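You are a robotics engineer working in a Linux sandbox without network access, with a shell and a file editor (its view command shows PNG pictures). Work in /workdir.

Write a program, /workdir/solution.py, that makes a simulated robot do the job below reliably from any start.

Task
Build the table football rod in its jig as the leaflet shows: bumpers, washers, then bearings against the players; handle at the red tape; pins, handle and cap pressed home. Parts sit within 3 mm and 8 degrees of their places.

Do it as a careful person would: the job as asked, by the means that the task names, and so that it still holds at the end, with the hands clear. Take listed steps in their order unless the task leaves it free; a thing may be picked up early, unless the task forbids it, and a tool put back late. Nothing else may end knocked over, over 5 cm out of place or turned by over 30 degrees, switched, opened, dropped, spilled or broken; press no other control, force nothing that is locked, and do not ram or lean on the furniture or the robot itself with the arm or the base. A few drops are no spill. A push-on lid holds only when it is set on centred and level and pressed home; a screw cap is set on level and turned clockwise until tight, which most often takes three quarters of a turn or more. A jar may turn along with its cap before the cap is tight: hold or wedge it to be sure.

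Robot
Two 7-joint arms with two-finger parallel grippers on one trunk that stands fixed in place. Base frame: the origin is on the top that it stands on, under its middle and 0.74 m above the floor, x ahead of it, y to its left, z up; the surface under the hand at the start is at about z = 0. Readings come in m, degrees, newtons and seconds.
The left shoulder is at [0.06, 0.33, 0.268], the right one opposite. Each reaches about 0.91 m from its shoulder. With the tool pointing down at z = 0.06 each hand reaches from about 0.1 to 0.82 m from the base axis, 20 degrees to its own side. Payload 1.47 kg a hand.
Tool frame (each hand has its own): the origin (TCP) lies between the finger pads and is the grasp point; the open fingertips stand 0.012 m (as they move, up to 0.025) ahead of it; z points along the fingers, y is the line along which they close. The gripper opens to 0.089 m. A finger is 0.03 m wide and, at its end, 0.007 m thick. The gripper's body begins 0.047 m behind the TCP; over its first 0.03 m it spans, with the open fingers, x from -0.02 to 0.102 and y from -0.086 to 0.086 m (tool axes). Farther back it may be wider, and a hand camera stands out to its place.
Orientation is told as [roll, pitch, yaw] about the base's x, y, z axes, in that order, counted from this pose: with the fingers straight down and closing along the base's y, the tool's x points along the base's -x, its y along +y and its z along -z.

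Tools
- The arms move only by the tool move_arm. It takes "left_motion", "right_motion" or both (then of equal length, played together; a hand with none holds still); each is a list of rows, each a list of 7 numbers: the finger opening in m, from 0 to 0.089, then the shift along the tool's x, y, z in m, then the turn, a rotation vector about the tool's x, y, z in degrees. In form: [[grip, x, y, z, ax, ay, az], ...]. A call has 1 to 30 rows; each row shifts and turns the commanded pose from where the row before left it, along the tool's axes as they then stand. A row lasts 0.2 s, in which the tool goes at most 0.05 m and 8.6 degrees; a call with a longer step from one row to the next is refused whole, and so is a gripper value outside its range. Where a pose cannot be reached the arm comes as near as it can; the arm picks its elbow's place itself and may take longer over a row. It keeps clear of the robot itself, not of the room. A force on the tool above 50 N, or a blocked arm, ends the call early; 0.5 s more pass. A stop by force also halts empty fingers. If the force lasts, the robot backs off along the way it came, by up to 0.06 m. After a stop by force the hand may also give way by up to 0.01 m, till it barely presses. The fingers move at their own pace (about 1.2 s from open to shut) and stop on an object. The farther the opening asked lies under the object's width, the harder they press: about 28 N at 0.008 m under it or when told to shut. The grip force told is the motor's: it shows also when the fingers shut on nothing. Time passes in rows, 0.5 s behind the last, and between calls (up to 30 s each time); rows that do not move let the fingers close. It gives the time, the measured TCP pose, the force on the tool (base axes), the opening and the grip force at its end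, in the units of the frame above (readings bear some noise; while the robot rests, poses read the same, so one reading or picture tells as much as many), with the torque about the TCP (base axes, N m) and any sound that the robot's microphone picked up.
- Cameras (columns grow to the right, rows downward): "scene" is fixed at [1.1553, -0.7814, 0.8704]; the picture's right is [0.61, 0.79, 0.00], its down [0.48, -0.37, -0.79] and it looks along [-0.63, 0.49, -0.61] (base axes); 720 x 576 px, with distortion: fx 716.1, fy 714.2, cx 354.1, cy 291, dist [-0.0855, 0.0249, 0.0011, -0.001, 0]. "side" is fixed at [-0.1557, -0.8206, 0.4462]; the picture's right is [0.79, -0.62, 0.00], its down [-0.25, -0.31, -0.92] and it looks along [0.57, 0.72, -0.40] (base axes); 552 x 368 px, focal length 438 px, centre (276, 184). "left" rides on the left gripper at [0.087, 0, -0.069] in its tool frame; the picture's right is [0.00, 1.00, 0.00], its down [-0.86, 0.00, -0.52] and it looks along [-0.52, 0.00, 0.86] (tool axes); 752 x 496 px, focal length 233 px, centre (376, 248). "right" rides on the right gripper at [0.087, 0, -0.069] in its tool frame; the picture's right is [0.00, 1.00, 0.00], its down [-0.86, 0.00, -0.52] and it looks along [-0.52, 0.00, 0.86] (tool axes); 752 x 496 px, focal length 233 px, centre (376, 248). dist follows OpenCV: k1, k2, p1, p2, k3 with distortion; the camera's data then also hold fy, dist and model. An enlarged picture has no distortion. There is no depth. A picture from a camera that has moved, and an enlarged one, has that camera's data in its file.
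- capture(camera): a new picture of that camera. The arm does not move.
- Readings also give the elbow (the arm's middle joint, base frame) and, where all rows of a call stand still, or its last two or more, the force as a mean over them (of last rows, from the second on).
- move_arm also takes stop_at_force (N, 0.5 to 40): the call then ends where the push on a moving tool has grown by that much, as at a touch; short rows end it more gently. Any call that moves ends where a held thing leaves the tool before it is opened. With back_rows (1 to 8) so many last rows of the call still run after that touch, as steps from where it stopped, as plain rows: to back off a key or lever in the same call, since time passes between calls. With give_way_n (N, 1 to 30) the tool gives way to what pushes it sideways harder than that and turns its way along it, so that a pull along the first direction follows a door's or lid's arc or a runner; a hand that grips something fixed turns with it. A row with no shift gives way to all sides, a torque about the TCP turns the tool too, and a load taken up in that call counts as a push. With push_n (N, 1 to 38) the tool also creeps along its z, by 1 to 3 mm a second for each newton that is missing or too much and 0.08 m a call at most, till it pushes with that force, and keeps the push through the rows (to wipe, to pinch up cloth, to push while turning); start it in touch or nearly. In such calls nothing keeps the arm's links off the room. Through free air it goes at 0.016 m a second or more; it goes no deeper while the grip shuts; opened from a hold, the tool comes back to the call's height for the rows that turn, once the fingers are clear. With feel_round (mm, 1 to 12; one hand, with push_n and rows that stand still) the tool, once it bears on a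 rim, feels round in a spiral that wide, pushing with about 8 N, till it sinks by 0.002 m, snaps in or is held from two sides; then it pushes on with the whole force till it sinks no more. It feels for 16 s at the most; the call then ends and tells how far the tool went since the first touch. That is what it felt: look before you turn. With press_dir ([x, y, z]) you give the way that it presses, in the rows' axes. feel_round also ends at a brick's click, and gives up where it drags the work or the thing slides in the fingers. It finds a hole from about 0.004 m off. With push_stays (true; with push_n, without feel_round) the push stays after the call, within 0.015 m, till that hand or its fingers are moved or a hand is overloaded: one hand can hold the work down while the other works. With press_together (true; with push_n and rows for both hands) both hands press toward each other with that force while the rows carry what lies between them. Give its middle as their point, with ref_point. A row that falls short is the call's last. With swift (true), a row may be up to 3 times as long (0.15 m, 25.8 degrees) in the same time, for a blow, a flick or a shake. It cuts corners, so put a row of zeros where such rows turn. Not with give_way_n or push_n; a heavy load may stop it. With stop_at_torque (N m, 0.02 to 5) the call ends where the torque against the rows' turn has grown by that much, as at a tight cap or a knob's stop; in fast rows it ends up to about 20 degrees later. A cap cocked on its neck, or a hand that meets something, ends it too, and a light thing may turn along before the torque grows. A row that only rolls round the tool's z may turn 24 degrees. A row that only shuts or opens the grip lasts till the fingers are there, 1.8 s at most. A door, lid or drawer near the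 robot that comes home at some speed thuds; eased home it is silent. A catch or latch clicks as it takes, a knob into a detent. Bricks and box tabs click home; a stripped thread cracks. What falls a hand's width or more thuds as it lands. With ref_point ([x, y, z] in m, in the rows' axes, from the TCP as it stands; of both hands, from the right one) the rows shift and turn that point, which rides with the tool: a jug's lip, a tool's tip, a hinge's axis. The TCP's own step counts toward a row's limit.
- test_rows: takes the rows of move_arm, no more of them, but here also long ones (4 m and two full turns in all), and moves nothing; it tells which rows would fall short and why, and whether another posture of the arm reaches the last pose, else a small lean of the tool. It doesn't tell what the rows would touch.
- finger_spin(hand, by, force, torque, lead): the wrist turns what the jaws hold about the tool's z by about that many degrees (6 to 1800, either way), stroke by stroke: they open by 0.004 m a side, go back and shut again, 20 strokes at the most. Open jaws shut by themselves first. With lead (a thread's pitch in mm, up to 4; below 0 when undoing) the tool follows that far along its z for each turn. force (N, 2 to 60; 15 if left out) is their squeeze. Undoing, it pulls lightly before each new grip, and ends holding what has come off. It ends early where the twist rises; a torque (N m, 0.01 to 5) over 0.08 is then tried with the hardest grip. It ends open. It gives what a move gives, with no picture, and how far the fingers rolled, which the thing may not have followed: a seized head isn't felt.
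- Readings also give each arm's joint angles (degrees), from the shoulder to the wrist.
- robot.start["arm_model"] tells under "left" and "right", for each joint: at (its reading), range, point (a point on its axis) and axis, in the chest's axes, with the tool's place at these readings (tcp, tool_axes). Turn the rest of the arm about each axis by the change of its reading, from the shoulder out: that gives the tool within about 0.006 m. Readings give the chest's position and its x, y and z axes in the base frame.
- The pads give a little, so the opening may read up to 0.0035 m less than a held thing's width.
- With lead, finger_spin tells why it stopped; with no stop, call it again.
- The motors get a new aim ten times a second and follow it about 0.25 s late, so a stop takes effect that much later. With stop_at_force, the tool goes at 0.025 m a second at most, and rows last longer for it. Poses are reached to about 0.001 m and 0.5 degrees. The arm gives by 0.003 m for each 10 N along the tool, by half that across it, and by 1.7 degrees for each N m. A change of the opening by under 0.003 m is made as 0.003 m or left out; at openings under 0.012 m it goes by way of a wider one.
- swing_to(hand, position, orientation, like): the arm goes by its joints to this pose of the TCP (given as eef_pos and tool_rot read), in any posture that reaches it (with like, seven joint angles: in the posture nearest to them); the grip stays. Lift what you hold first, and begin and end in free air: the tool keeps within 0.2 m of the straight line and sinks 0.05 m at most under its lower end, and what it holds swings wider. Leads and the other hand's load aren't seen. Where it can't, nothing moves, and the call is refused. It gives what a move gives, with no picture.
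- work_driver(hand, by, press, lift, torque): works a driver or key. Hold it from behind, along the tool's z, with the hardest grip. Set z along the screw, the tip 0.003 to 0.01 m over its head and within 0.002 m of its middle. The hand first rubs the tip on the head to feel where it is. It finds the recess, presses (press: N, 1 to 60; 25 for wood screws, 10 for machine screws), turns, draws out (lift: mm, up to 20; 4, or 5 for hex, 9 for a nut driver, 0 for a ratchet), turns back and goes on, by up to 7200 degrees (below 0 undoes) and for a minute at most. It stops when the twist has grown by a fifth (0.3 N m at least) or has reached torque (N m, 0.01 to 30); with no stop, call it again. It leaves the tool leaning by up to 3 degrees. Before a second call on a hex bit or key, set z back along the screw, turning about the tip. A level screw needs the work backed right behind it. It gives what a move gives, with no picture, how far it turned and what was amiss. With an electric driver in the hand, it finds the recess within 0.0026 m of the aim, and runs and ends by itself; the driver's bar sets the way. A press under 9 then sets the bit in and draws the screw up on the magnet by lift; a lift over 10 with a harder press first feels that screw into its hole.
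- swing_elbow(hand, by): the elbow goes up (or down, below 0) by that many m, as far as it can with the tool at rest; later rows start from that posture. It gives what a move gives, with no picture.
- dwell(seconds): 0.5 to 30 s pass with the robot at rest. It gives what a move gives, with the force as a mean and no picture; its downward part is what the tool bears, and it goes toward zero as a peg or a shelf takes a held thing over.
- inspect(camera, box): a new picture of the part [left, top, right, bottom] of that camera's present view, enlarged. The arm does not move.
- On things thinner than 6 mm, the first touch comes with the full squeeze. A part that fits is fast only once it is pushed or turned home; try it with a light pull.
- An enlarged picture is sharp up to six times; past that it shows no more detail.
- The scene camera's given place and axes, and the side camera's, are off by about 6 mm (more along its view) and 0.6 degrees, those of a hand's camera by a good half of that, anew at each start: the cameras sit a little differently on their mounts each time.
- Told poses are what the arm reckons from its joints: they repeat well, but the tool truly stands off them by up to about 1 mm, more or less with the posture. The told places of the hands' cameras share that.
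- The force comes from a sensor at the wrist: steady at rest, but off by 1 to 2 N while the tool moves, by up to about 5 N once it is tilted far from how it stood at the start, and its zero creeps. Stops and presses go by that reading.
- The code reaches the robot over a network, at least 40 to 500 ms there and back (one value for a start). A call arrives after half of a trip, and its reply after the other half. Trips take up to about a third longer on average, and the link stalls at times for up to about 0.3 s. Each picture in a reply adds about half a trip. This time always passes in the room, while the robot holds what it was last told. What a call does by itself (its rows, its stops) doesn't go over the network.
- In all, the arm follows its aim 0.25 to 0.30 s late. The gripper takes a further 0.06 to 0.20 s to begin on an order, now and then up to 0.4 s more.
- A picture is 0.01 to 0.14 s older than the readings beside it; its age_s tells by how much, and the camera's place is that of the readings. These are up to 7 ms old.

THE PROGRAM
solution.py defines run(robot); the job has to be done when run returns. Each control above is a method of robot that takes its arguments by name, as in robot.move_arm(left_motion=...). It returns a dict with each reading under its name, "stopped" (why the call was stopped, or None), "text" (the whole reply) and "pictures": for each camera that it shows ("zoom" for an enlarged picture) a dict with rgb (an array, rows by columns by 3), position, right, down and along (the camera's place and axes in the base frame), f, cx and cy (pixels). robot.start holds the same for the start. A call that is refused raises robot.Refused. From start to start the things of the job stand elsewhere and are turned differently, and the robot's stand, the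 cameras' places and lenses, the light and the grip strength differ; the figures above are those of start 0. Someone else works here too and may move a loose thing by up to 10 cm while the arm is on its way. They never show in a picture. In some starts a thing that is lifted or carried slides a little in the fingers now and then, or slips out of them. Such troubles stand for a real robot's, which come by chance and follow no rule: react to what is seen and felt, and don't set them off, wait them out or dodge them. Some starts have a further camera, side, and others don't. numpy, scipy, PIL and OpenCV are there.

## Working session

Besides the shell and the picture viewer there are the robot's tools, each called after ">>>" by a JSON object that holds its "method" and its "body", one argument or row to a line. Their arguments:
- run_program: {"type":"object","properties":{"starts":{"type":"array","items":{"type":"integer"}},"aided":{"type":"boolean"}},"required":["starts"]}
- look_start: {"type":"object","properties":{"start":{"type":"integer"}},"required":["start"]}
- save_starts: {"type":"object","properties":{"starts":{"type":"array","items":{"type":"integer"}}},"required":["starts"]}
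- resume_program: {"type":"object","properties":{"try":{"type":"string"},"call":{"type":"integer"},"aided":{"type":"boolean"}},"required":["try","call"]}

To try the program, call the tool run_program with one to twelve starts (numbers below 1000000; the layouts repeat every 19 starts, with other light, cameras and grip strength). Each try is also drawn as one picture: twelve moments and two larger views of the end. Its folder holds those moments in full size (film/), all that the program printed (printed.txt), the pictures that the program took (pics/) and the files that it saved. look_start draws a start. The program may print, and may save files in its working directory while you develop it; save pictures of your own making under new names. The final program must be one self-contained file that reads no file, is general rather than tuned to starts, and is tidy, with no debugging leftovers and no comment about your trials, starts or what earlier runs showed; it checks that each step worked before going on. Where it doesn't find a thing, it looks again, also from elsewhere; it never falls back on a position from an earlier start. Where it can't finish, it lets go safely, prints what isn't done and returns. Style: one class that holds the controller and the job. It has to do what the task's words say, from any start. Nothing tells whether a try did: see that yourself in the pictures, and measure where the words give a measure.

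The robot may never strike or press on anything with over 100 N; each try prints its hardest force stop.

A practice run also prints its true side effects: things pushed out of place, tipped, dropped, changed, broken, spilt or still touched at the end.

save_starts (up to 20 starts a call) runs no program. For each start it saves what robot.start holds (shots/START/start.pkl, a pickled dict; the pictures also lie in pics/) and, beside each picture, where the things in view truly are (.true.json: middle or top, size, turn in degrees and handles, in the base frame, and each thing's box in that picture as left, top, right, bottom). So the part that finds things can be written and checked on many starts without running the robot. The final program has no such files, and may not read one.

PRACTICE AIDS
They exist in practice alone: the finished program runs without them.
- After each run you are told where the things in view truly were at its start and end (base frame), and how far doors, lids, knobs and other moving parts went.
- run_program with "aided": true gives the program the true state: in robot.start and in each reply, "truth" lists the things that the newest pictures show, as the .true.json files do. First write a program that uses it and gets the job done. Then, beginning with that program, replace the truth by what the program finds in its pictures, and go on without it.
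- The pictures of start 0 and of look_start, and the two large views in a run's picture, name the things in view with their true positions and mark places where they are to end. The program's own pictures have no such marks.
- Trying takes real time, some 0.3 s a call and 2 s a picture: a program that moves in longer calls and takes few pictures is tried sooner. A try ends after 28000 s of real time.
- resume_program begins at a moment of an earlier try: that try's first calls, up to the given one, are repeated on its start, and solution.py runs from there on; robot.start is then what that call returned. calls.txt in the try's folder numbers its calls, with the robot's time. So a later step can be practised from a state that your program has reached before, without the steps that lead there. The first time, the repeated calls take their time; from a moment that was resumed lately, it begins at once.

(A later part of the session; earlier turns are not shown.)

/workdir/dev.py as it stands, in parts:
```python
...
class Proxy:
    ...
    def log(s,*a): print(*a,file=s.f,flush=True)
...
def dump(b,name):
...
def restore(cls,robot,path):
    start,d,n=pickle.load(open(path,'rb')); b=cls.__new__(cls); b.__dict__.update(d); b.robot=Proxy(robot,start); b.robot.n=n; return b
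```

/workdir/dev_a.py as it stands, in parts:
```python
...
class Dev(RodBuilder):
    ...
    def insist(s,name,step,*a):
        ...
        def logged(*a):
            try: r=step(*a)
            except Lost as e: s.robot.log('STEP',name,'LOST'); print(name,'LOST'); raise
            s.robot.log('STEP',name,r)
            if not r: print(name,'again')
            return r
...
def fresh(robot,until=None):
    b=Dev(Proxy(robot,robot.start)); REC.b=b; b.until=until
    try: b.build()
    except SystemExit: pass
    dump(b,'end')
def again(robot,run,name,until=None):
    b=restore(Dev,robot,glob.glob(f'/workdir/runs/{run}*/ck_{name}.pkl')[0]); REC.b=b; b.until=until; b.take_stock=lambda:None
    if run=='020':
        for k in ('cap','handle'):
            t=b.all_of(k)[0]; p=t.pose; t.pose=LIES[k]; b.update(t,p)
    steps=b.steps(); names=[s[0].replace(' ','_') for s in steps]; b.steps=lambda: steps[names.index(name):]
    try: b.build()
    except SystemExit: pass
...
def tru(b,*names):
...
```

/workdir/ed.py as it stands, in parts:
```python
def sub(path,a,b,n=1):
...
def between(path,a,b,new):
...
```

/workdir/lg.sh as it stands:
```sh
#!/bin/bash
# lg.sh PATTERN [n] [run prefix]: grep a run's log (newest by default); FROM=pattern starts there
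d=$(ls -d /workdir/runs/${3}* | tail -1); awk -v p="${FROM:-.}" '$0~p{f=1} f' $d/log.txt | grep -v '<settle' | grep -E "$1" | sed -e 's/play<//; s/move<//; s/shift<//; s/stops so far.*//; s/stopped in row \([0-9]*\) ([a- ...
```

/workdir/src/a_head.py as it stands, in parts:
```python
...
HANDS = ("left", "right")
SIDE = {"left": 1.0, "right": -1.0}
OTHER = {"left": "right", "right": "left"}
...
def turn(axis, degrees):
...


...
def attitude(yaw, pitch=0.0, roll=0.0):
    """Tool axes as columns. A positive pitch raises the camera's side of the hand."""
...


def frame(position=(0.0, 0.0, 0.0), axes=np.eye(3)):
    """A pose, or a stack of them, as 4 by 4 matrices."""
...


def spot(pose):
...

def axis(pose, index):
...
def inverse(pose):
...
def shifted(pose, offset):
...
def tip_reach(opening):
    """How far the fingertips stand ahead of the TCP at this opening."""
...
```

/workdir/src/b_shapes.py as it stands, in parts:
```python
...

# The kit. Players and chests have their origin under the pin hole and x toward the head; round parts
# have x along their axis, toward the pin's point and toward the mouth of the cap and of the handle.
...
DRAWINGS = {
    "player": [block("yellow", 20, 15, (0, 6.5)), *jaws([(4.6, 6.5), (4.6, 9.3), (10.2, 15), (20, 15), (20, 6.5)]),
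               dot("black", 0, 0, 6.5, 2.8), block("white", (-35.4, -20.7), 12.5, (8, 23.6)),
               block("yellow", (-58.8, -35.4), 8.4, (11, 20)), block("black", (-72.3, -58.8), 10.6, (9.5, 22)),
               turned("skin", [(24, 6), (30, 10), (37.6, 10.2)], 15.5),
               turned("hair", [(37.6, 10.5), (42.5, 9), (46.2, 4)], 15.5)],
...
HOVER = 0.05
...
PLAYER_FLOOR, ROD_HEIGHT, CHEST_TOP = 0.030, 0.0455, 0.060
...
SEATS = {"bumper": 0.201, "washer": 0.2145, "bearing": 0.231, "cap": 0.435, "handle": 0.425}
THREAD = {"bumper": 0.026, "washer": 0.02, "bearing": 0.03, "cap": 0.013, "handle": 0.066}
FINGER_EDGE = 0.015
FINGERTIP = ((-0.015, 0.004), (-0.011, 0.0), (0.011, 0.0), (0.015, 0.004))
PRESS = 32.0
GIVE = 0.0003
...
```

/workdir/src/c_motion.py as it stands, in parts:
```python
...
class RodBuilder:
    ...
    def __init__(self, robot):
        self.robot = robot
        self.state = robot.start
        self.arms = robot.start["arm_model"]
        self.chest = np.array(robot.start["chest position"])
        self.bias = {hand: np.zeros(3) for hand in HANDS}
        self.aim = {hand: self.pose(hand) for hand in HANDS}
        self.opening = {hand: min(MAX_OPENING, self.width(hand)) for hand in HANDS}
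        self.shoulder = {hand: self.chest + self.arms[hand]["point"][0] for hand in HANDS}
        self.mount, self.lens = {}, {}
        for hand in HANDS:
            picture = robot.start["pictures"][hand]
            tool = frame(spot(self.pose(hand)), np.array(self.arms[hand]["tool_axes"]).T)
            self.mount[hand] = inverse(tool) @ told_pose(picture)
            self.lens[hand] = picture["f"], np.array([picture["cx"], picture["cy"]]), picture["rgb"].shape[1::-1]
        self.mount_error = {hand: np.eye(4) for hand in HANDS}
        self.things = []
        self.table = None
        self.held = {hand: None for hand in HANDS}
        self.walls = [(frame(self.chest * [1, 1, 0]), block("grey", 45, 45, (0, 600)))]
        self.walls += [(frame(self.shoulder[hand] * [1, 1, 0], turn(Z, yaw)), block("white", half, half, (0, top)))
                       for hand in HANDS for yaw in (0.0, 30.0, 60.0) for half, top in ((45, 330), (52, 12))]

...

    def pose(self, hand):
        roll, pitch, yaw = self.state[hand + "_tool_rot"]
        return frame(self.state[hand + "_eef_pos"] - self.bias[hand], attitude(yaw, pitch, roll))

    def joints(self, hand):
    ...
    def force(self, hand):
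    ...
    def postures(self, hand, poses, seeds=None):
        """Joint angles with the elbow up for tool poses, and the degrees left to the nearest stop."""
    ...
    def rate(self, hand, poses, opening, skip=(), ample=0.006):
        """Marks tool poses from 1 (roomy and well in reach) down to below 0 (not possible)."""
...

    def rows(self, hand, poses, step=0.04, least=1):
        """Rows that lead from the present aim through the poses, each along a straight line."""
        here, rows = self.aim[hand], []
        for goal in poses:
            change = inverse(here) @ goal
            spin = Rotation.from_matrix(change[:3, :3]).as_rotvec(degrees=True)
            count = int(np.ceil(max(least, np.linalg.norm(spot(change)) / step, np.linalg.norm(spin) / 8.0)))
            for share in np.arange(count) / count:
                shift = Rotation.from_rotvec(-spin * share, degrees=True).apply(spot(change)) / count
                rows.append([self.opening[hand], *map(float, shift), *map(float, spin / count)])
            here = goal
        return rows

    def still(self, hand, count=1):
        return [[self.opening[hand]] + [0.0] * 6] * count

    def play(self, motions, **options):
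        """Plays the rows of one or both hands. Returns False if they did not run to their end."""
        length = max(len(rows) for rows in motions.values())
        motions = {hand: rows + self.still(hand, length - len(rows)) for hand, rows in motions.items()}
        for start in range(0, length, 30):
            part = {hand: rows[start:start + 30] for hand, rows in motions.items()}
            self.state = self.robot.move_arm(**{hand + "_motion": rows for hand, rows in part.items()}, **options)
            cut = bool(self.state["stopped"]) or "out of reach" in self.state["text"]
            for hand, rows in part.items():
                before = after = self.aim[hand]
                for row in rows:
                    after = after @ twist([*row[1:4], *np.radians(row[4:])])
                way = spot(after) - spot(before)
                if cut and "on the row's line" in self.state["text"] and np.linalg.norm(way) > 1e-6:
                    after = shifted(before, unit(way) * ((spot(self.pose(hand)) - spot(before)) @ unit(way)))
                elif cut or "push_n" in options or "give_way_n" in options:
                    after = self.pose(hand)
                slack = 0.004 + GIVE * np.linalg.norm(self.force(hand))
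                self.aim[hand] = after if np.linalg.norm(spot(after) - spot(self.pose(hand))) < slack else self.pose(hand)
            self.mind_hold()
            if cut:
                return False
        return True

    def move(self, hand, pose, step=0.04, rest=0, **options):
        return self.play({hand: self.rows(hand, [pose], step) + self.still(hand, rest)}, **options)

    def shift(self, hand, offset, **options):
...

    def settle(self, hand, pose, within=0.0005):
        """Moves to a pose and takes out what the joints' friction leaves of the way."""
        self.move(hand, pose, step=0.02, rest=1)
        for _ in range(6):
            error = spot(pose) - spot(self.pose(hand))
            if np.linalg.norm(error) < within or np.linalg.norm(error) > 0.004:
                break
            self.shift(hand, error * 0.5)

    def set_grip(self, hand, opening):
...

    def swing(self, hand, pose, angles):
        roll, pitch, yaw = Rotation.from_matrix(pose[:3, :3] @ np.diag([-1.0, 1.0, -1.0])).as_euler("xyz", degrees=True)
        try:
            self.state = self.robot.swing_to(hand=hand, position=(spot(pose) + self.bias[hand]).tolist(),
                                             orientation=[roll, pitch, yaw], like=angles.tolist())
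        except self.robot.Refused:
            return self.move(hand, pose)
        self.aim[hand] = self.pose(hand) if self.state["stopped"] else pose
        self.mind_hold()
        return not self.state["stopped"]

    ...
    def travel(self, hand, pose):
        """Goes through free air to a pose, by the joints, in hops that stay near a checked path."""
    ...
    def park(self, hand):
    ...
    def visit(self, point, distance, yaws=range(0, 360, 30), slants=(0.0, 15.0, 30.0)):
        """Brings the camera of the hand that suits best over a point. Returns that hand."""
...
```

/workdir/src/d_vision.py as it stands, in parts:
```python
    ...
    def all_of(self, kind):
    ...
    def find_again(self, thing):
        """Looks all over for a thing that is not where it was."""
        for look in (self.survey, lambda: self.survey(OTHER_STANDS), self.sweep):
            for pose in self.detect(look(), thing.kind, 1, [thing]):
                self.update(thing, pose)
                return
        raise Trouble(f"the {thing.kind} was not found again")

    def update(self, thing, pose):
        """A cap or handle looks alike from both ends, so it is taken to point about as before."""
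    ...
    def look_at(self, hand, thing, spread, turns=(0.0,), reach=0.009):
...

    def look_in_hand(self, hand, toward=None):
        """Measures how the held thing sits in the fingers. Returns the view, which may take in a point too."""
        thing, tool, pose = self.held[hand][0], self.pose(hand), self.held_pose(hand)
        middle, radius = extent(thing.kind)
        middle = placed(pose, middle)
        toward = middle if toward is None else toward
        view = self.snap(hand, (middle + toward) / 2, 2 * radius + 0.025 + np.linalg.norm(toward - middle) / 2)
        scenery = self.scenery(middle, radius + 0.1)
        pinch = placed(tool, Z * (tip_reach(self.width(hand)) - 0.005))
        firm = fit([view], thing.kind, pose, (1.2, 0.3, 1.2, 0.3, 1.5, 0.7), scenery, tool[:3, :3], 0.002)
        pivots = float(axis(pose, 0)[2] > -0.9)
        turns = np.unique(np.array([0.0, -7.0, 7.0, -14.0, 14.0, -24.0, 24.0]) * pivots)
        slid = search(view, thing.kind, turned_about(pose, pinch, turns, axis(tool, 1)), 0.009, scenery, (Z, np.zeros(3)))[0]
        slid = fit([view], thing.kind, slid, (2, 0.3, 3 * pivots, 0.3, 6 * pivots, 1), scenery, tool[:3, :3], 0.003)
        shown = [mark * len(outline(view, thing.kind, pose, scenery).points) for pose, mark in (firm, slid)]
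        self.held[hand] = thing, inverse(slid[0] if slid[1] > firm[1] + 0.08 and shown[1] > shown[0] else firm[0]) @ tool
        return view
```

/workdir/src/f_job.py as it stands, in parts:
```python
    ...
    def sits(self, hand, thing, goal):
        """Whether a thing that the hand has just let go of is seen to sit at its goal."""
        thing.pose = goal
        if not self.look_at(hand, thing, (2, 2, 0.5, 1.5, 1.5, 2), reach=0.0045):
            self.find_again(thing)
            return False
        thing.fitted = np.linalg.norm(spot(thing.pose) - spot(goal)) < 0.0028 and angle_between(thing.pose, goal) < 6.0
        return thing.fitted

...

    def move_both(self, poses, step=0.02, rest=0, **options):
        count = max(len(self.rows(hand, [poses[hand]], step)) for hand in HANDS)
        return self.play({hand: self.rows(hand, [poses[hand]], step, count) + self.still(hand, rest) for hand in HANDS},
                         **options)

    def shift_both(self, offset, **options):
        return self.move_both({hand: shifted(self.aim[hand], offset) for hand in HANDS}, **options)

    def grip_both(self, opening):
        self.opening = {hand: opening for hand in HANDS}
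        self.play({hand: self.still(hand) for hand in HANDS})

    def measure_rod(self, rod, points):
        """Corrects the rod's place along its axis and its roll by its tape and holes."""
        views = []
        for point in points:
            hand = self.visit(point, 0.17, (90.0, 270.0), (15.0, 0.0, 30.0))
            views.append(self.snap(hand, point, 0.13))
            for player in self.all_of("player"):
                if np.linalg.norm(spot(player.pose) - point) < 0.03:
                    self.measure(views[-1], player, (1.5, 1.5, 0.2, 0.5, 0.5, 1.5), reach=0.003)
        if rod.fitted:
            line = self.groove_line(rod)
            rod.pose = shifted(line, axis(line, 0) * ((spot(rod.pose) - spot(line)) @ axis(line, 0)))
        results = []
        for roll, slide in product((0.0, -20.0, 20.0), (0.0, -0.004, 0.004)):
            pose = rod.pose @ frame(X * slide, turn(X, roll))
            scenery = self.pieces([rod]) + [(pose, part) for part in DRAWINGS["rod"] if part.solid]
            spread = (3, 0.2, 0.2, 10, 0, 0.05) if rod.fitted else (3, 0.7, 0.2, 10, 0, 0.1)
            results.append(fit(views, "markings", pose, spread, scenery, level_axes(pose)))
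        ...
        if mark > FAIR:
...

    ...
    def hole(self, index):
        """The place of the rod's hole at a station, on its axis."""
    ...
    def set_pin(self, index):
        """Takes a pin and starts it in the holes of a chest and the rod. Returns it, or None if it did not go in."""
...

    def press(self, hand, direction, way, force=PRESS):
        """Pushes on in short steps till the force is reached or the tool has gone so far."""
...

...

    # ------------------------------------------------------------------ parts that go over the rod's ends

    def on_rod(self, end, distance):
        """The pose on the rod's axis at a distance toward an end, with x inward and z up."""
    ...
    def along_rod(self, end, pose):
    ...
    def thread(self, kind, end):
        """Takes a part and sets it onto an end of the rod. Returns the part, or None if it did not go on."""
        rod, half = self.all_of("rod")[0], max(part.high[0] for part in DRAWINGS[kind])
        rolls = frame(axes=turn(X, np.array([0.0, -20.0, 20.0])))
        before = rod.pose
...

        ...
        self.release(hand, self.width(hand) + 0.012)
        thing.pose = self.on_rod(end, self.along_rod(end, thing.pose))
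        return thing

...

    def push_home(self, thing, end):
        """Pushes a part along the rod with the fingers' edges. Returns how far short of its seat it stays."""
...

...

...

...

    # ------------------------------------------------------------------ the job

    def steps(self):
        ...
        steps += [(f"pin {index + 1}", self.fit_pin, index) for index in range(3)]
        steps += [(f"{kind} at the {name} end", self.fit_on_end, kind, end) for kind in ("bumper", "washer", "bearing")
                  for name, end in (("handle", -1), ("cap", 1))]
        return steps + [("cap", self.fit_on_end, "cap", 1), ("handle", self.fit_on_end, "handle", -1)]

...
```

```bash
cd /workdir && cp -r src src_bak1 && python3 - <<'EOF'
from ed import *
sub('src/c_motion.py','''        self.held = {hand: None for hand in HANDS}
        self.walls''','''        self.held = {hand: None for hand in HANDS}
        self.snaps = 0
        self.walls''')
sub('src/c_motion.py','''    def pose(self, hand):
''','''    def read(self, reply):
        self.state = reply
        self.snaps += sum(line.count("snap") for line in reply["text"].splitlines() if line.startswith("heard"))

    def pose(self, hand):
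''')
sub('src/c_motion.py','''            self.state = self.robot.move_arm(**{hand + "_motion": rows for hand, rows in part.items()}, **options)''','''            self.read(self.robot.move_arm(**{hand + "_motion": rows for hand, rows in part.items()}, **options))''')
sub('src/c_motion.py','''            self.state = self.robot.swing_to(hand=hand, position=(spot(pose) + self.bias[hand]).tolist(),
                                             orientation=[roll, pitch, yaw], like=angles.tolist())''','''            self.read(self.robot.swing_to(hand=hand, position=(spot(pose) + self.bias[hand]).tolist(),
                                          orientation=[roll, pitch, yaw], like=angles.tolist()))''')
sub('src/c_motion.py','''    def move(self, hand, pose, step=0.04, rest=0, **options):
        return self.play({hand: self.rows(hand, [pose], step) + self.still(hand, rest)}, **options)
''','''    def move_all(self, poses, step=0.02, rest=0, **options):
        """Moves one hand or both to their poses, so that they arrive together."""
        count = max(len(self.rows(hand, pose, step)) for hand, pose in poses.items())
        return self.play({hand: self.rows(hand, pose, step, count) + self.still(hand, rest) for hand, pose in poses.items()},
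                         **options)

    def move(self, hand, pose, step=0.04, **options):
        return self.move_all({hand: pose}, step, **options)
''')
between('src/c_motion.py','    def rows(','    def still(','''    def rows(self, hand, goal, step, least=1):
        """Rows that lead from the present aim to a pose along a straight line."""
        change = inverse(self.aim[hand]) @ goal
        spin = Rotation.from_matrix(change[:3, :3]).as_rotvec(degrees=True)
        count = int(np.ceil(max(least, np.linalg.norm(spot(change)) / step, np.linalg.norm(spin) / 8.0)))
        shifts = Rotation.from_rotvec(-np.outer(np.arange(count) / count, spin), degrees=True).apply(spot(change)) / count
        return [[self.opening[hand], *map(float, shift), *map(float, spin / count)] for shift in shifts]

''')
sub('src/c_motion.py','''    def settle(self, hand''','''    def shift_both(self, offset, **options):
        return self.move_all({hand: shifted(self.aim[hand], offset) for hand in HANDS}, **options)

    def press(self, goals, ways, force, snaps=1):
        """Pushes tools on along their ways in short steps, in line with their goals and keeping pace with each
        other, till all bear the force or so many snaps are heard. Eases off, and returns how short they stayed."""
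        zero, snaps = {hand: self.force(hand) for hand in goals}, self.snaps + snaps
        for _ in range(50):
            errors = {hand: spot(goal) - spot(self.pose(hand)) for hand, goal in goals.items()}
            short = {hand: errors[hand] @ ways[hand] for hand in goals}
            pushes = {hand: (zero[hand] - self.force(hand)) @ ways[hand] for hand in goals}
            least = min(pushes.values())
            if least > force - 1.0 or self.snaps >= snaps or np.mean(list(short.values())) < -0.006:
                break
            steps = {hand: max(min(force, least + 5.0) - pushes[hand], -2.0) * GIVE * 0.6 for hand in goals}
            if not self.move_all({hand: shifted(self.aim[hand], ways[hand] * steps[hand]
                                                + 0.6 * (errors[hand] - ways[hand] * short[hand])) for hand in goals}):
                break
        self.move_all({hand: shifted(self.pose(hand), -ways[hand] * 0.003) for hand in goals}, step=0.0005)
        self.move_all({hand: shifted(self.aim[hand], -ways[hand] * 0.007) for hand in goals}, step=0.004)
        return short

    def settle(self, hand''')
sub('src/c_motion.py','''    def swing(self''','''    def grip_both(self, opening):
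        self.opening = {hand: opening for hand in HANDS}
        self.play({hand: self.still(hand) for hand in HANDS})

    def swing(self''')
between('src/f_job.py','    def move_both(','    def measure_rod(','')
sub('src/f_job.py','self.move_both(','self.move_all(',9)
between('src/f_job.py','    def press(','    # ------------------------------------------------------------------ parts that go','''    def press_pin(self, pin, force):
        """Presses on a pin's head with the shut fingers. Returns the hand, and how proud the pin stays."""
        home = frame([*spot(pin.pose)[:2], CHEST_TOP + 0.004], pin.pose[:3, :3])
        tools = frame(spot(home) + Z * (0.004 + tip_reach(0.0)), np.array([attitude(yaw) for yaw in range(0, 360, 45)]))
        hand, tool = self.handiest([tools, shifted(tools, Z * HOVER)], 0.0, [pin])
        self.park(OTHER[hand])
        self.set_grip(hand, 0.0)
        self.travel(hand, shifted(tool, Z * HOVER))
        self.settle(hand, shifted(tool, Z * (spot(pin.pose)[2] - spot(home)[2] + 0.012)))
        self.move(hand, shifted(tool, Z * 0.003), step=0.002, rest=2, stop_at_force=4.0)
        proud = self.press({hand: tool}, {hand: -Z}, force)[hand]
        pin.pose = shifted(home, Z * proud)
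        self.shift(hand, Z * (HOVER - 0.01))
        return hand, proud

    def fit_pin(self, index):
        """Starts a pin, unless one stands in this chest already, and presses it home."""
        standing = [pin for pin in self.all_of("pin") if np.linalg.norm(spot(pin.pose) - self.hole(index)) < 0.045
                    and axis(pin.pose, 0)[2] < -0.9]
        pin = standing[0] if standing else self.set_pin(index)
        if pin is None:
            return False
        snaps = self.snaps
        hand, proud = self.press_pin(pin, PRESS)
        self.set_grip(hand, 0.04)
        if proud < -0.003:
            self.find_again(pin)
            return False
        pin.fitted = self.confirm(hand, pin, (2, 2, 0.3, 0, 0, 0), 0.006) and (self.snaps > snaps or proud < 0.0015)
        return pin.fitted

    def handiest(self, stages, opening, skip, hands=HANDS):
        """The hand, and the first pose of the series, that suit best all along."""
        options = []
        for hand in hands:
            effort = np.abs(self.postures(hand, stages[0])[0] - self.joints(hand)).max(1)
            reach = np.linalg.norm(spot(stages[0]) - self.shoulder[hand], axis=1)
            marks = np.min([self.rate(hand, poses, opening, skip) for poses in stages], 0) - effort / 1000 - reach
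            marks -= 2.0 * (1.0 + axis(stages[0], 2)[:, 2])
            options.append((marks.max(), hand, stages[0][marks.argmax()]))
        return max(options, key=lambda option: option[0])[1:]

''')
between('src/f_job.py','    def push_home(','    # ------------------------------------------------------------------ the job','''    def push_home(self, things, ends, force):
        """Pushes the parts at the rod's two ends onto their seats with the fingers' edges, both at once so that
        the rod stays put. Returns how far short of their seats they stay together."""
        opening, depth = (0.0, 0.014) if force == PRESS else (0.021, 0.009)
        forks = np.array([frame(axes=turn(X, roll)) @ frame(Z * (tip_reach(opening) - depth), attitude(yaw))
                          for roll in (0.0, -10.0, 10.0, -18.0, 18.0) for yaw in (0.0, 180.0)])
        starts, goals, ways = {}, {}, {}
        for hand, thing in things.items():
            reach = half_length(thing.kind) + FINGER_EDGE
            first, last = self.along_rod(ends[hand], thing.pose) + reach + 0.008, SEATS[thing.kind] + reach
            stages = [self.on_rod(ends[hand], distance) @ forks for distance in np.linspace(first, last + 0.008, 5)]
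            starts[hand] = self.handiest(stages, opening, [thing] + self.all_of("rod"), [hand])[1]
            ways[hand] = axis(self.on_rod(ends[hand], 0.0), 0)
            goals[hand] = shifted(starts[hand], ways[hand] * (first - last))
        self.grip_both(opening)
        for hand in sorted(HANDS, key=lambda hand: SIDE[hand] * spot(self.pose(hand))[1]):
            back = -axis(starts[hand], 2)
            self.travel(hand, shifted(starts[hand], back * HOVER))
            self.settle(hand, shifted(starts[hand], back * 0.03))
            self.move(hand, starts[hand], step=0.005, stop_at_force=4.0)
            self.settle(hand, starts[hand])
        self.move_all({hand: shifted(goals[hand], -ways[hand] * 0.004) for hand in HANDS}, step=0.01, rest=2, stop_at_force=5.0)
        short = self.press(goals, ways, force, 2)
        self.move_all({hand: shifted(self.aim[hand], -axis(goals[hand], 2) * HOVER) for hand in HANDS})
        for hand, thing in things.items():
            thing.pose = self.on_rod(ends[hand], SEATS[thing.kind] + max(short[hand], 0.0))
        return sum(short.values())

    def threaded(self, kind, end):
        return next((thing for thing in self.all_of(kind) if thing.fitted and self.along_rod(end, thing.pose) > 0), None)

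    def fit_pair(self, at_tape, opposite):
        """Sets a part onto each end of the rod, unless it is on already, and pushes both home."""
        things, ends = {}, {}
        for kind, end in ((at_tape, -1), (opposite, 1)):
            hand = HANDS[int(end * axis(self.all_of("rod")[0].pose, 0)[1] < 0)]
            things[hand], ends[hand] = self.threaded(kind, end) or self.thread(kind, end), end
            if things[hand] is None:
                return False
        short = self.push_home(things, ends, PRESS if at_tape == "handle" else 4.0)
        self.grip_both(0.05)
        seen = all([self.confirm(hand, thing, (3, 0.5, 0.3, 0, 0.5, 0.5)) for hand, thing in things.items()])
        return seen and short < 0.0025 and sum(self.along_rod(ends[hand], thing.pose) - SEATS[thing.kind]
                                               for hand, thing in things.items()) < 0.004

''')
sub('src/f_job.py','''        steps += [(f"{kind} at the {name} end", self.fit_on_end, kind, end) for kind in ("bumper", "washer", "bearing")
                  for name, end in (("handle", -1), ("cap", 1))]
        return steps + [("cap", self.fit_on_end, "cap", 1), ("handle", self.fit_on_end, "handle", -1)]''','''        steps += [(kind + "s", self.fit_pair, kind, kind) for kind in ("bumper", "washer", "bearing")]
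        return steps + [("handle and cap", self.fit_pair, "handle", "cap")]''')
sub('src/f_job.py','''max(part.high[0] for part in DRAWINGS[kind])
        rolls''','''half_length(kind)
        rolls''')
sub('src/f_job.py','''        thing.pose = self.on_rod(end, self.along_rod(end, thing.pose))
        return thing''','''        thing.pose, thing.fitted = self.on_rod(end, self.along_rod(end, thing.pose)), True
        return thing if self.confirm(hand, thing, (3, 0.5, 0.3, 0, 0.5, 0.5)) else None''')
sub('src/f_job.py','''        if not self.look_at(hand, thing, (2, 2, 0.5, 1.5, 1.5, 2), reach=0.0045):
            self.find_again(thing)
            return False''','''        if not self.confirm(hand, thing, (2, 2, 0.5, 1.5, 1.5, 2), 0.0045):
            return False''')
sub('src/d_vision.py','''    def look_in_hand(''','''    def confirm(self, hand, thing, spread, reach=0.009):
        """Whether a thing is about where it should be, seen from here or else from elsewhere. If not, it is sought."""
        if self.look_at(hand, thing, spread, reach=reach):
            return True
        for slant in (0.0, 30.0):
            hand = self.visit(spot(thing.pose), 0.19, slants=(slant,))
            if hand and self.look_at(hand, thing, spread, reach=reach):
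                return True
        self.find_again(thing)
        return False

    def look_in_hand(''')
sub('src/d_vision.py','''        """Looks all over for a thing that is not where it was."""
''','''        """Looks all over for a thing that is not where it was."""
        thing.fitted = False
''')
sub('src/b_shapes.py','''# The kit. Players''','''def half_length(kind):
    return max(part.high[0] for part in DRAWINGS[kind])


# The kit. Players''')
sub('src/b_shapes.py','"cap": 0.013, "handle": 0.066','"cap": 0.0145, "handle": 0.066')
sub('src/b_shapes.py','PRESS = 32.0','PRESS = 34.0')
sub('dev.py',"b.__dict__.update(d); b.robot=Proxy","b.snaps=0; b.__dict__.update(d); b.robot=Proxy")
sub('dev_a.py',"def again(robot,run,name,until=None):\n    b=restore(Dev,robot,glob.glob(f'/workdir/runs/{run}*/ck_{name}.pkl')[0])","def again(robot,run,name,until=None,ck=None):\n    b=restore(Dev,robot,glob.glob(f'/workdir/runs/{run}*/ck_{ck or name}.pkl')[0])")
sub('dev_a.py',"    except SystemExit: pass\nimport glob","    except SystemExit: pass\n    dump(b,'end')\nimport glob")
sub('dev_a.py',"            s.robot.log('STEP',name,r)\n","            s.robot.log('STEP',name,r,'snaps',s.snaps)\n            if TRU: tru(s,*TRU)\n")
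sub('dev_a.py',"PEEK=()","PEEK=();TRU=()")
EOF
cat > dev_r.py <<'EOF'
TRU=('cap','rod','football')
def run(robot): again(robot,'025','bumpers',ck='bumper_at_the_handle_end')
EOF
./build.sh dev.py dev_a.py dev_r.py && grep -n "move_both\|fit_on_end" src/*.py
```

```text
(no output)
```

>>> {"method": "resume_program", "body": {
  "try": "025_start0",
  "call": 549,
  "aided": true
}}

```text
start 0: the program ran to its end; ended at 1626 s after 614 calls; force stops 0; side effects: none; picture: runs/049_start0/film.png
truly, at the start (base frame, m): football player middle [0.297, 0.191, 0.013], turned -80.0 degrees; player chest middle [0.409, -0.06, 0.007], turned 160.0 degrees; football player middle [0.39, 0.269, 0.013], turned -92.0 degrees; player chest middle [0.125, 0.084, 0.007], turned 155.0 degrees; football player middle [0.366, 0.362, 0.013], turned -84.0 degrees; player chest middle [0.454, -0.184, 0.007], turned 79.0 degrees; player rod middle [0.188, -0.07, 0.022], turned 90.0 degrees; rod bumper middle [0.405, -0.27, 0.019], turned 90.0 degrees; rod bumper middle [0.473, -0.27, 0.019], turned 90.0 degrees; rod washer middle [0.405, -0.318, 0.021], turned 90.0 degrees; rod washer middle [0.473, -0.318, 0.021], turned 90.0 degrees; rod bearing middle [0.405, -0.366, 0.025], turned -126.0 degrees; rod bearing middle [0.473, -0.366, 0.025], turned -126.0 degrees; end cap middle [0.473, -0.439, 0.017], turned -90.0 degrees; push pin middle [0.572, -0.318, 0.004], turned 173.0 degrees; push pin middle [0.611, -0.364, 0.004], turned 61.0 degrees
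truly, at the end (base frame, m): football player middle [0.296, -0.069, 0.043], turned -90.0 degrees; player chest middle [0.31, -0.07, 0.053], turned -90.0 degrees; football player middle [0.297, -0.239, 0.043], turned -90.0 degrees; player chest middle [0.309, 0.1, 0.053], turned 90.0 degrees; football player middle [0.296, 0.101, 0.043], turned -90.0 degrees; player chest middle [0.31, -0.239, 0.053], turned -91.0 degrees; player rod middle [0.31, -0.069, 0.046], turned 0.0 degrees; rod bumper middle [0.31, -0.27, 0.045], turned 0.0 degrees; rod bumper middle [0.309, 0.133, 0.045], turned -180.0 degrees; rod washer middle [0.31, -0.284, 0.045], turned 0.0 degrees; rod washer middle [0.309, 0.146, 0.045], turned 0.0 degrees; rod bearing middle [0.309, 0.163, 0.045], turned 0.0 degrees; rod bearing middle [0.31, -0.3, 0.045], turned 0.0 degrees; end cap middle [0.309, 0.366, 0.045], turned -180.0 degrees; push pin middle [0.31, 0.101, 0.05], turned -59.0 degrees; push pin middle [0.31, -0.239, 0.05], turned -76.0 degrees
```

```bash
cd /workdir && cat runs/049*/printed.txt | head; ./lg.sh 'STEP|heard|PLAN|STOP' 40; FROM='STEP bearings' ./lg.sh 'press|push_home|fit ' 34
```

```text
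  PLAN bumper 1 right direct 0.56 w26 dem0.00
  PLAN bumper 2 right direct 0.56 w26 dem0.00
574 863s move_all<thread <6.0N> R p[312.4,-517.7,64.4] r[0.1,-0.1,90.2] F[-0.1,0.3,0] w25.9/8  STOP r14
583 873s move_all<thread <6.0N> R p[312.8,-518.3,65.2] r[0.1,-0.1,90.2] F[0,-0.5,-0.2] w25.9/8  STOP r12
586 879s move_all<thread <6.0N> R p[312.3,-517.0,63.4] r[0.1,-0.1,90.2] F[-0.2,0.7,0.4] w25.9/9  STOP r13
595 890s move_all<thread <6.0N> R p[311.7,-516.6,64.6] r[0.1,0,90.2] F[0,-0.6,-0.3] w25.9/8  STOP r14
604 900s move_all<thread <6.0N> R p[313.6,-518.0,64.3] r[0.1,-0.1,90.2] F[0,-0.1,0.3] w25.9/8  STOP r13
612 910s move_all<thread <6.0N> R p[312.4,-518.7,67.8] r[0.1,-0.1,90.1] F[0.2,-0.3,0.3] w25.9/8  STOP r12
616 916s move_all<thread <6.0N> R p[312.8,-517.6,62.4] r[0.1,-0.1,90.2] F[-0.2,0.3,0.5] w25.9/8  STOP r14
625 927s move_all<thread <6.0N> R p[311.3,-516.5,65.5] r[0.1,0,90.2] F[0.1,-0.8,-0.9] w25.9/9  STOP r14
629 933s move_all<thread <6.0N> R p[313.6,-517.7,63.4] r[0.1,-0.1,90.2] F[-0.4,0.4,1.1] w25.9/7  STOP r12
638 944s move_all<thread <6.0N> R p[313.5,-518.3,65.7] r[0.1,-0.1,90.2] F[0.1,-0.2,-0.3] w25.9/8  STOP r12
  PLAN bumper 1 right via [140.   0.  13.] 0.55 w26 dem0.00
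668 989s move_all<feel_down <2.0N> R p[141.0,-1.3,31.4] r[0,-0.6,120.2] F[0.1,0.6,0.1] w24.5/5  STOP r11
  PLAN bumper 1 left direct 1.18 w26 dem0.00
STEP bumpers True snaps 0
  PLAN washer 1 right direct 0.66 w29 dem0.00
  PLAN washer 2 right direct 0.66 w29 dem0.00
  PLAN washer 1 right via [140.   0.  14.] 0.66 w29 dem0.00
803 1172s move_all<feel_down <2.0N> R p[140.3,-0.8,32.2] r[0.1,-0.2,120.3] F[0.3,0.5,0.9] w28.8/28  STOP r10
  PLAN washer 1 left direct 1.18 w29 dem0.00
STEP washers True snaps 0
  PLAN bearing 1 right direct 1.20 w39 dem0.00
  PLAN bearing 2 right direct 1.20 w39 dem0.00
  PLAN bearing 2 right direct 0.70 w39 dem0.10
STEP bearings True snaps 0
  PLAN handle 1 right direct 0.72 w30 dem0.00
  PLAN cap 1 right via [140.   0.  11.] 0.41 w22 dem0.00
1065 1514s move_all<feel_down <2.0N> R p[140.1,0,30.7] r[0,-0.1,-90.2] F[0,0.3,1.3] w22.1/23  STOP r11
  PLAN cap 1 left direct 1.18 w22 dem0.00
1138 1600s move_all<press<push_home<fit_pair  L p[309.5,389.7,56.4] r[9.9,-0.3,90.3] F[-0.8,18.1,0] w0.0/22 R p[311.7,-566.1,57.4] r[-0.4,0.5,89.9] F[-1.0,-15.3,2.2] w0.0
STEP handle and cap True snaps 1
1119 1582s swing<travel<push_home<fit_pair  R p[312.5,-570.9,106.5] r[0.2,-0.2,90.5] F[-0.2,0.2,0.7] w0.0/23 q[-43,-11,0,151,0,40,46]  
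1120 1582s travel<push_home<fit_pair  R p[312.3,-570.8,106.2] r[0.1,-0.2,90.5] F[-0.2,0.3,0.9] w0.0/24   
1123 1586s move_all<push_home<fit_pair <4.0N> R p[312.3,-571.2,56.3] r[0.1,-0.2,90.5] F[0.2,0.2,0.8] w0.0/23   
1125 1589s move_all<push_home<fit_pair <5.0N> L p[309.8,395.2,56.2] r[10.0,0.1,90.1] F[-0.4,0.5,-0.2] w0.0/23 R p[312.6,-568.7,56.0] r[0.1,-0.2,90.5] F[0.1,0.5,0.6] w0.0/
1126 1590s move_all<press<push_home<fit_pair  L p[309.1,394.3,56.0] r[10.0,0.1,90.1] F[-0.2,0.4,0.1] w0.0/22 R p[311.6,-568.2,55.9] r[0.1,-0.2,90.5] F[-0.2,0.4,0.5] w0.0/
1127 1590s move_all<press<push_home<fit_pair  L p[310.0,393.6,56.1] r[10.0,0.1,90.1] F[-0.5,0.3,0.3] w0.0/23 R p[311.6,-566.7,55.9] r[0.1,-0.2,90.5] F[-0.3,0,0.5] w0.0/22
1128 1591s move_all<press<push_home<fit_pair  L p[309.3,392.6,56.1] r[10.0,0.1,90.1] F[-0.8,0.4,0] w0.0/22 R p[312.4,-566.0,57.0] r[0.1,-0.1,90.5] F[0,-1.2,1.0] w0.0/22  
1129 1592s move_all<press<push_home<fit_pair  L p[309.5,391.6,56.0] r[10.0,0.1,90.1] F[-1.2,0.4,0.1] w0.0/23 R p[311.7,-566.1,56.3] r[0.1,-0.2,90.4] F[0.4,-1.7,1.9] w0.0/
1130 1593s move_all<press<push_home<fit_pair  L p[309.4,391.6,56.0] r[10.0,0.1,90.2] F[-1.6,5.3,-0.1] w0.0/22 R p[311.9,-565.9,56.3] r[0.1,-0.2,90.4] F[-0.5,-2.8,1.4] w0.
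1131 1594s move_all<press<push_home<fit_pair  L p[309.5,391.5,56.0] r[10.0,0,90.1] F[-1.6,4.9,-0.2] w0.0/22 R p[312.0,-565.9,56.4] r[0,0.0,90.2] F[-0.7,-5.8,1.9] w0.0/22 
1132 1595s move_all<press<push_home<fit_pair  L p[309.3,391.5,56.1] r[10.0,-0.1,90.2] F[-1.2,7.7,-0.2] w0.0/22 R p[312.2,-565.9,56.4] r[0,0.0,90.2] F[-0.4,-5.7,1.6] w0.0/
1133 1596s move_all<press<push_home<fit_pair  L p[309.8,391.2,56.2] r[10.0,-0.1,90.2] F[-1.4,9.4,-0.1] w0.0/22 R p[312.1,-566.0,56.5] r[-0.1,0.1,90.2] F[-0.3,-7.3,1.5] w0
1134 1596s move_all<press<push_home<fit_pair  L p[310.2,390.9,56.1] r[9.9,-0.2,90.2] F[-1.0,12.0,-0.1] w0.0/22 R p[312.4,-566.1,57.1] r[-0.2,0.3,90.1] F[-0.2,-10.0,0.9] w
1135 1597s move_all<press<push_home<fit_pair  L p[310.2,390.9,56.2] r[9.9,-0.2,90.2] F[-1.0,11.9,0] w0.0/22 R p[312.6,-566.1,57.2] r[-0.3,0.4,90.0] F[-0.4,-12.1,1.1] w0.0
1136 1598s move_all<press<push_home<fit_pair  L p[309.8,390.6,56.4] r[9.9,-0.2,90.3] F[-0.8,14.9,-0.4] w0.0/23 R p[312.6,-566.2,57.0] r[-0.4,0.4,90.0] F[0.1,-13.5,1.3] w0
1137 1599s move_all<press<push_home<fit_pair  L p[309.7,390.4,56.7] r[9.9,-0.3,90.3] F[-0.9,14.8,-0.1] w0.0/22 R p[312.0,-566.3,56.9] r[-0.4,0.5,90.0] F[0.2,-14.4,1.4] w0
1138 1600s move_all<press<push_home<fit_pair  L p[309.5,389.7,56.4] r[9.9,-0.3,90.3] F[-0.8,18.1,0] w0.0/22 R p[311.7,-566.1,57.4] r[-0.4,0.5,89.9] F[-1.0,-15.3,2.2] w0.0
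1139 1601s move_all<press<push_home<fit_pair  L p[309.4,389.5,56.4] r[9.9,-0.3,90.4] F[-1.8,20.6,0.9] w0.0/22 R p[311.9,-566.1,57.3] r[-0.4,0.5,89.9] F[-2.5,-17.3,3.1] w0
1140 1602s move_all<press<push_home<fit_pair  L p[309.3,389.5,56.4] r[9.9,-0.3,90.3] F[-1.8,20.2,0.9] w0.0/22 R p[312.0,-566.1,57.3] r[-0.5,0.6,89.8] F[-3.3,-19.6,4.3] w0
1141 1602s move_all<press<push_home<fit_pair  L p[309.5,389.3,56.5] r[9.9,-0.4,90.4] F[-2.2,25.2,1.2] w0.0/22 R p[311.8,-566.3,57.1] r[-0.6,0.6,89.8] F[-2.9,-20.7,5.3] w0
1142 1603s move_all<press<push_home<fit_pair  L p[309.4,389.2,56.5] r[9.9,-0.4,90.4] F[-2.4,24.9,1.3] w0.0/22 R p[312.0,-566.4,57.1] r[-0.6,0.6,89.7] F[-3.9,-22.2,5.6] w0
1143 1604s move_all<press<push_home<fit_pair  L p[309.5,389.2,56.2] r[9.9,-0.3,90.4] F[-3.1,25.5,2.9] w0.0/22 R p[312.0,-566.4,57.3] r[-0.6,0.7,89.7] F[-4.4,-25.2,5.2] w0
1144 1605s move_all<press<push_home<fit_pair  L p[309.8,388.9,56.2] r[9.9,-0.5,90.5] F[-3.3,30.9,1.5] w0.0/22 R p[311.9,-566.4,57.2] r[-0.7,0.7,89.6] F[-4.9,-28.1,5.5] w0
1145 1606s move_all<press<push_home<fit_pair  L p[310.0,388.9,56.1] r[9.9,-0.4,90.5] F[-4.0,30.8,3.3] w0.0/22 R p[311.9,-566.4,57.2] r[-0.8,0.7,89.6] F[-5.8,-27.2,8.2] w0
1146 1607s move_all<press<push_home<fit_pair  L p[310.0,388.9,56.1] r[9.8,-0.5,90.5] F[-3.3,34.0,2.8] w0.0/22 R p[311.9,-566.4,57.2] r[-0.8,0.8,89.5] F[-5.4,-30.3,7.1] w0
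1147 1608s move_all<press<push_home<fit_pair  L p[310.0,388.9,56.3] r[9.8,-0.5,90.5] F[-3.6,33.6,3.4] w0.0/22 R p[312.0,-566.4,57.1] r[-0.8,0.8,89.5] F[-6.0,-29.8,9.1] w0
1148 1608s move_all<press<push_home<fit_pair  L p[309.9,388.9,56.2] r[9.8,-0.5,90.5] F[-3.6,33.9,3.0] w0.0/22 R p[312.1,-566.4,57.1] r[-0.9,0.8,89.5] F[-6.0,-32.8,8.2] w0
1149 1614s move_all<press<push_home<fit_pair  L p[309.2,392.1,57.1] r[9.9,-0.3,90.4] F[-0.4,1.4,0] w0.0/22 R p[312.1,-564.0,56.3] r[-0.7,0.4,89.6] F[0.7,-6.9,3.8] w0.0/22
1150 1616s move_all<press<push_home<fit_pair  L p[309.1,399.6,56.9] r[9.8,-0.3,90.4] F[-0.6,-0.2,0.2] w0.0/22 R p[309.9,-567.0,52.6] r[-0.4,0.2,89.8] F[0.1,0.3,0.3] w0.0/
1151 1617s move_all<push_home<fit_pair  L p[317.6,398.8,106.8] r[9.8,-0.3,90.4] F[-0.5,0.3,-0.2] w0.0/23 R p[310.3,-567.5,102.6] r[-0.5,0.3,89.8] F[-0.2,0.2,0.6] w0.0/23 
   fit handle v[101] m0.74 [310.6,-495.1,46.0] h90.2 d [1.6,1.1,0] [0,0.0,-0.1]
   fit handle v[101] m0.84 [310.6,-492.3,45.9] h90.1 d [1.4,1.1,-0.1] [0,0.6,-0.1]
   fit cap v[102] m0.72 [308.9,365.3,46.0] h-89.7 d [0,1.0,0] [0,0,0.0]
   fit cap v[102] m0.72 [308.9,365.3,46.0] h-89.7 d [0,1.0,0] [0,0,0.0]
```

```bash
cd /workdir && sed -n '1,75p' runs/049*/log.txt | sed -e 's/play<//; s/move_all<//; s/move<//; s/shift<//; s/stops so far.*//; s/stopped in row \([0-9]*\) ([a-z]* hand): the force on the tool changed.*/r\1/; s/<logged//; s/<insist//g; s/, /,/g' | grep -v 'inspect\|pic' | cut -c1-150 | head -52; sed -n '75,125p' runs/049*/log.txt | grep 'thread' | grep -v settle | sed -e 's/play<//; s/move_all<//; s/move<//; s/shift<//; s/stops so far.*//; s/stopped in row \([0-9]*\) ([a-z]* hand): the force on the tool changed.*/r\1/; s/<logged//; s/<insist//g; s/, /,/g' | cut -c1-150 | tail -6
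```

```text
CHECKPOINT ck_bumpers 549
  PLAN bumper 1 right direct 0.56 w26 dem0.00
  PLAN bumper 2 right direct 0.56 w26 dem0.00
   fit bumper v[65] m0.71 [404.9,-269.5,19.0] h-89.6 d [0.2,0.3,0.0] [0.0,0.0,0.7]
   fit bumper v[65] m0.71 [404.9,-269.5,19.0] h-89.7 d [1.7,0.3,0.0] [0.0,0.0,0.6]
567 852s swing<travel<carry<thread<fit_pair  R p[383.5,-411.2,120.4] r[0.1,0.0,-179.9] F[0.7,0.8,0.3] w24.5/5 q[-12,-16,-2,153,-1,43,-13]  
568 855s swing<travel<carry<thread<fit_pair  R p[309.1,-525.2,114.3] r[0.0,-0.2,90.0] F[0.2,0.7,0.0] w24.5/4 q[-38,-19,0,157,0,42,52]  
569 856s travel<carry<thread<fit_pair  R p[309.2,-525.0,114.2] r[0.1,-0.1,90.1] F[0.1,0.7,0.0] w24.5/5   
   fit bumper v[66] m0.85 [309.0,-523.3,95.5] h90.2 d [-1.1,0.2,-0.0] [0.0,0.3,-0.1]
   fit bumper v[66] m0.84 [309.0,-523.5,95.5] h90.1 d [-1.2,0.2,0.1] [-0.0,10.1,-0.1]
   fit gleam v[66] m0.27 [309.9,-69.6,46.0] h90.3 d [0.0,-0.2,0.0] [-0.0,0.0,0.4]
571 857s settle<bring  R p[312.4,-530.3,89.6] r[0.1,-0.2,90.1] F[0.4,0.7,0.3] w24.5/5   
572 858s settle<bring  R p[312.3,-526.1,64.5] r[0.1,-0.1,90.1] F[0.4,0.6,0.6] w24.5/4   
573 859s settle  R p[312.3,-526.2,64.6] r[0.1,-0.1,90.1] F[0.3,0.6,0.6] w24.5/5   
574 863s thread {'stop_at_force': 6.0} R p[312.4,-517.7,64.4] r[0.1,-0.1,90.2] F[-0.1,0.3,0.0] w25.9/8  STOP r14
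575 864s thread  R p[312.3,-526.8,64.9] r[0.0,-0.1,90.1] F[0.3,0.8,0.1] w25.9/8   
576 865s settle<bring  R p[312.3,-526.8,65.8] r[0.1,-0.1,90.1] F[0.6,1.0,0.3] w25.9/8   
577 866s settle  R p[312.3,-526.7,65.7] r[0.1,-0.1,90.1] F[0.6,1.0,0.3] w25.9/8   
578 867s settle  R p[312.3,-526.7,65.7] r[0.1,-0.1,90.1] F[0.6,1.1,0.4] w25.9/8   
579 868s settle  R p[312.8,-525.8,65.6] r[0.1,-0.1,90.1] F[0.4,0.7,0.3] w25.9/8   
580 868s settle  R p[313.2,-526.0,66.8] r[0.1,-0.1,90.1] F[0.6,0.9,0.3] w25.9/8   
581 869s settle  R p[312.4,-526.7,66.5] r[0.1,-0.1,90.1] F[0.7,1.2,0.3] w25.9/8   
582 870s settle  R p[312.4,-526.5,65.4] r[0.1,-0.1,90.1] F[0.4,1.1,0.1] w25.9/8   
583 873s thread {'stop_at_force': 6.0} R p[312.8,-518.3,65.2] r[0.1,-0.1,90.2] F[0.0,-0.5,-0.2] w25.9/8  STOP r12
584 874s thread  R p[313.0,-526.7,65.5] r[0.1,-0.1,90.1] F[0.4,0.8,0.3] w25.9/8   
585 875s settle<bring  R p[312.7,-526.7,63.5] r[0.1,-0.1,90.1] F[0.3,0.9,0.4] w25.9/8   
586 879s thread {'stop_at_force': 6.0} R p[312.3,-517.0,63.4] r[0.1,-0.1,90.2] F[-0.2,0.7,0.4] w25.9/9  STOP r13
587 880s thread  R p[312.6,-526.8,63.4] r[0.1,-0.1,90.1] F[0.1,0.9,0.6] w25.9/8   
588 881s settle<bring  R p[311.0,-526.8,64.4] r[0.1,-0.1,90.1] F[0.4,1.0,0.0] w25.9/8   
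589 882s settle  R p[311.1,-526.8,64.4] r[0.1,-0.1,90.1] F[0.3,1.1,0.0] w25.9/8   
590 883s settle  R p[311.9,-525.8,65.3] r[0.1,-0.1,90.1] F[0.4,0.7,0.1] w25.9/9   
591 884s settle  R p[310.9,-526.6,64.4] r[0.1,-0.1,90.1] F[0.3,0.8,0.3] w25.9/8   
592 884s settle  R p[310.9,-526.5,64.4] r[0.1,-0.1,90.1] F[0.3,0.7,0.2] w25.9/8   
593 885s settle  R p[310.9,-526.5,64.4] r[0.1,-0.1,90.1] F[0.3,0.7,0.3] w25.9/8   
594 886s settle  R p[311.7,-525.9,65.3] r[0.1,-0.1,90.1] F[0.1,0.6,0.2] w25.9/9   
595 890s thread {'stop_at_force': 6.0} R p[311.7,-516.6,64.6] r[0.1,0.0,90.2] F[0.0,-0.6,-0.3] w25.9/8  STOP r14
596 891s thread  R p[311.8,-526.3,64.9] r[0.0,-0.1,90.1] F[0.5,0.4,0.2] w25.9/8   
597 892s settle<bring  R p[313.7,-526.0,64.4] r[0.1,-0.1,90.1] F[0.7,0.6,0.3] w25.9/8   
598 893s settle  R p[313.6,-526.0,64.4] r[0.1,-0.1,90.1] F[0.6,0.5,0.2] w25.9/8   
599 894s settle  R p[314.2,-526.8,64.2] r[0.1,-0.1,90.1] F[0.6,0.6,-0.2] w25.9/8   
600 894s settle  R p[314.2,-526.8,64.3] r[0.1,-0.1,90.1] F[0.6,0.6,-0.3] w25.9/8   
601 895s settle  R p[313.4,-526.1,65.5] r[0.0,-0.1,90.1] F[0.4,0.7,0.1] w25.9/8   
602 896s settle  R p[314.3,-526.6,65.3] r[0.1,-0.1,90.1] F[0.3,0.4,0.2] w25.9/8   
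603 897s settle  R p[314.1,-526.6,64.2] r[0.1,-0.1,90.1] F[0.3,0.8,0.3] w25.9/8   
604 900s thread {'stop_at_force': 6.0} R p[313.6,-518.0,64.3] r[0.1,-0.1,90.2] F[0.0,-0.1,0.3] w25.9/8  STOP r13
605 902s thread  R p[314.2,-526.2,64.4] r[0.1,-0.1,90.1] F[0.5,0.8,0.3] w25.9/8   
606 902s settle<bring  R p[312.5,-526.3,66.8] r[0.1,-0.1,90.1] F[0.3,0.7,0.5] w25.9/8   
607 903s settle  R p[312.4,-526.4,67.9] r[0.0,-0.1,90.1] F[0.4,0.3,0.5] w25.9/8   
608 904s settle  R p[312.4,-526.3,67.8] r[0.1,-0.1,90.1] F[0.4,0.4,0.4] w25.9/8   
609 905s settle  R p[312.7,-526.2,66.4] r[0.1,-0.1,90.1] F[0.4,0.8,0.2] w25.9/8   
610 906s settle  R p[312.7,-526.3,66.5] r[0.1,-0.1,90.1] F[0.4,0.8,0.3] w25.9/8   
611 907s settle  R p[312.5,-526.5,67.5] r[0.0,-0.1,90.1] F[0.6,0.6,0.2] w25.9/8   
642 951s thread {'stop_at_force': 6.0} R p[310.9,-509.6,63.3] r[0.1,-0.1,90.1] F[0.2,0.6,0.1] w25.9/8   
643 952s thread {'stop_at_force': 6.0} R p[310.9,-496.2,63.2] r[0.1,-0.1,90.2] F[0.0,0.5,0.5] w25.9/8   
644 954s set_grip<release<thread<fit_pair  R p[310.8,-496.4,63.2] r[0.0,-0.1,90.1] F[-0.1,0.5,0.5] w37.7/0   
648 960s set_grip<pick<fetch<thread  R p[311.0,-496.4,114.0] r[0.0,-0.1,90.1] F[0.4,0.8,0.5] w45.6/0   
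649 963s swing<travel<pick<fetch<thread  R p[472.8,-269.3,87.9] r[0.0,0.0,-89.8] F[0.4,0.7,0.2] w45.6/0 q[1,3,7,139,-1,38,-81]  
650 964s travel<pick<fetch<thread  R p[472.8,-269.3,87.9] r[0.0,0.0,-90.0] F[0.3,0.7,0.3] w45.6/0   
```

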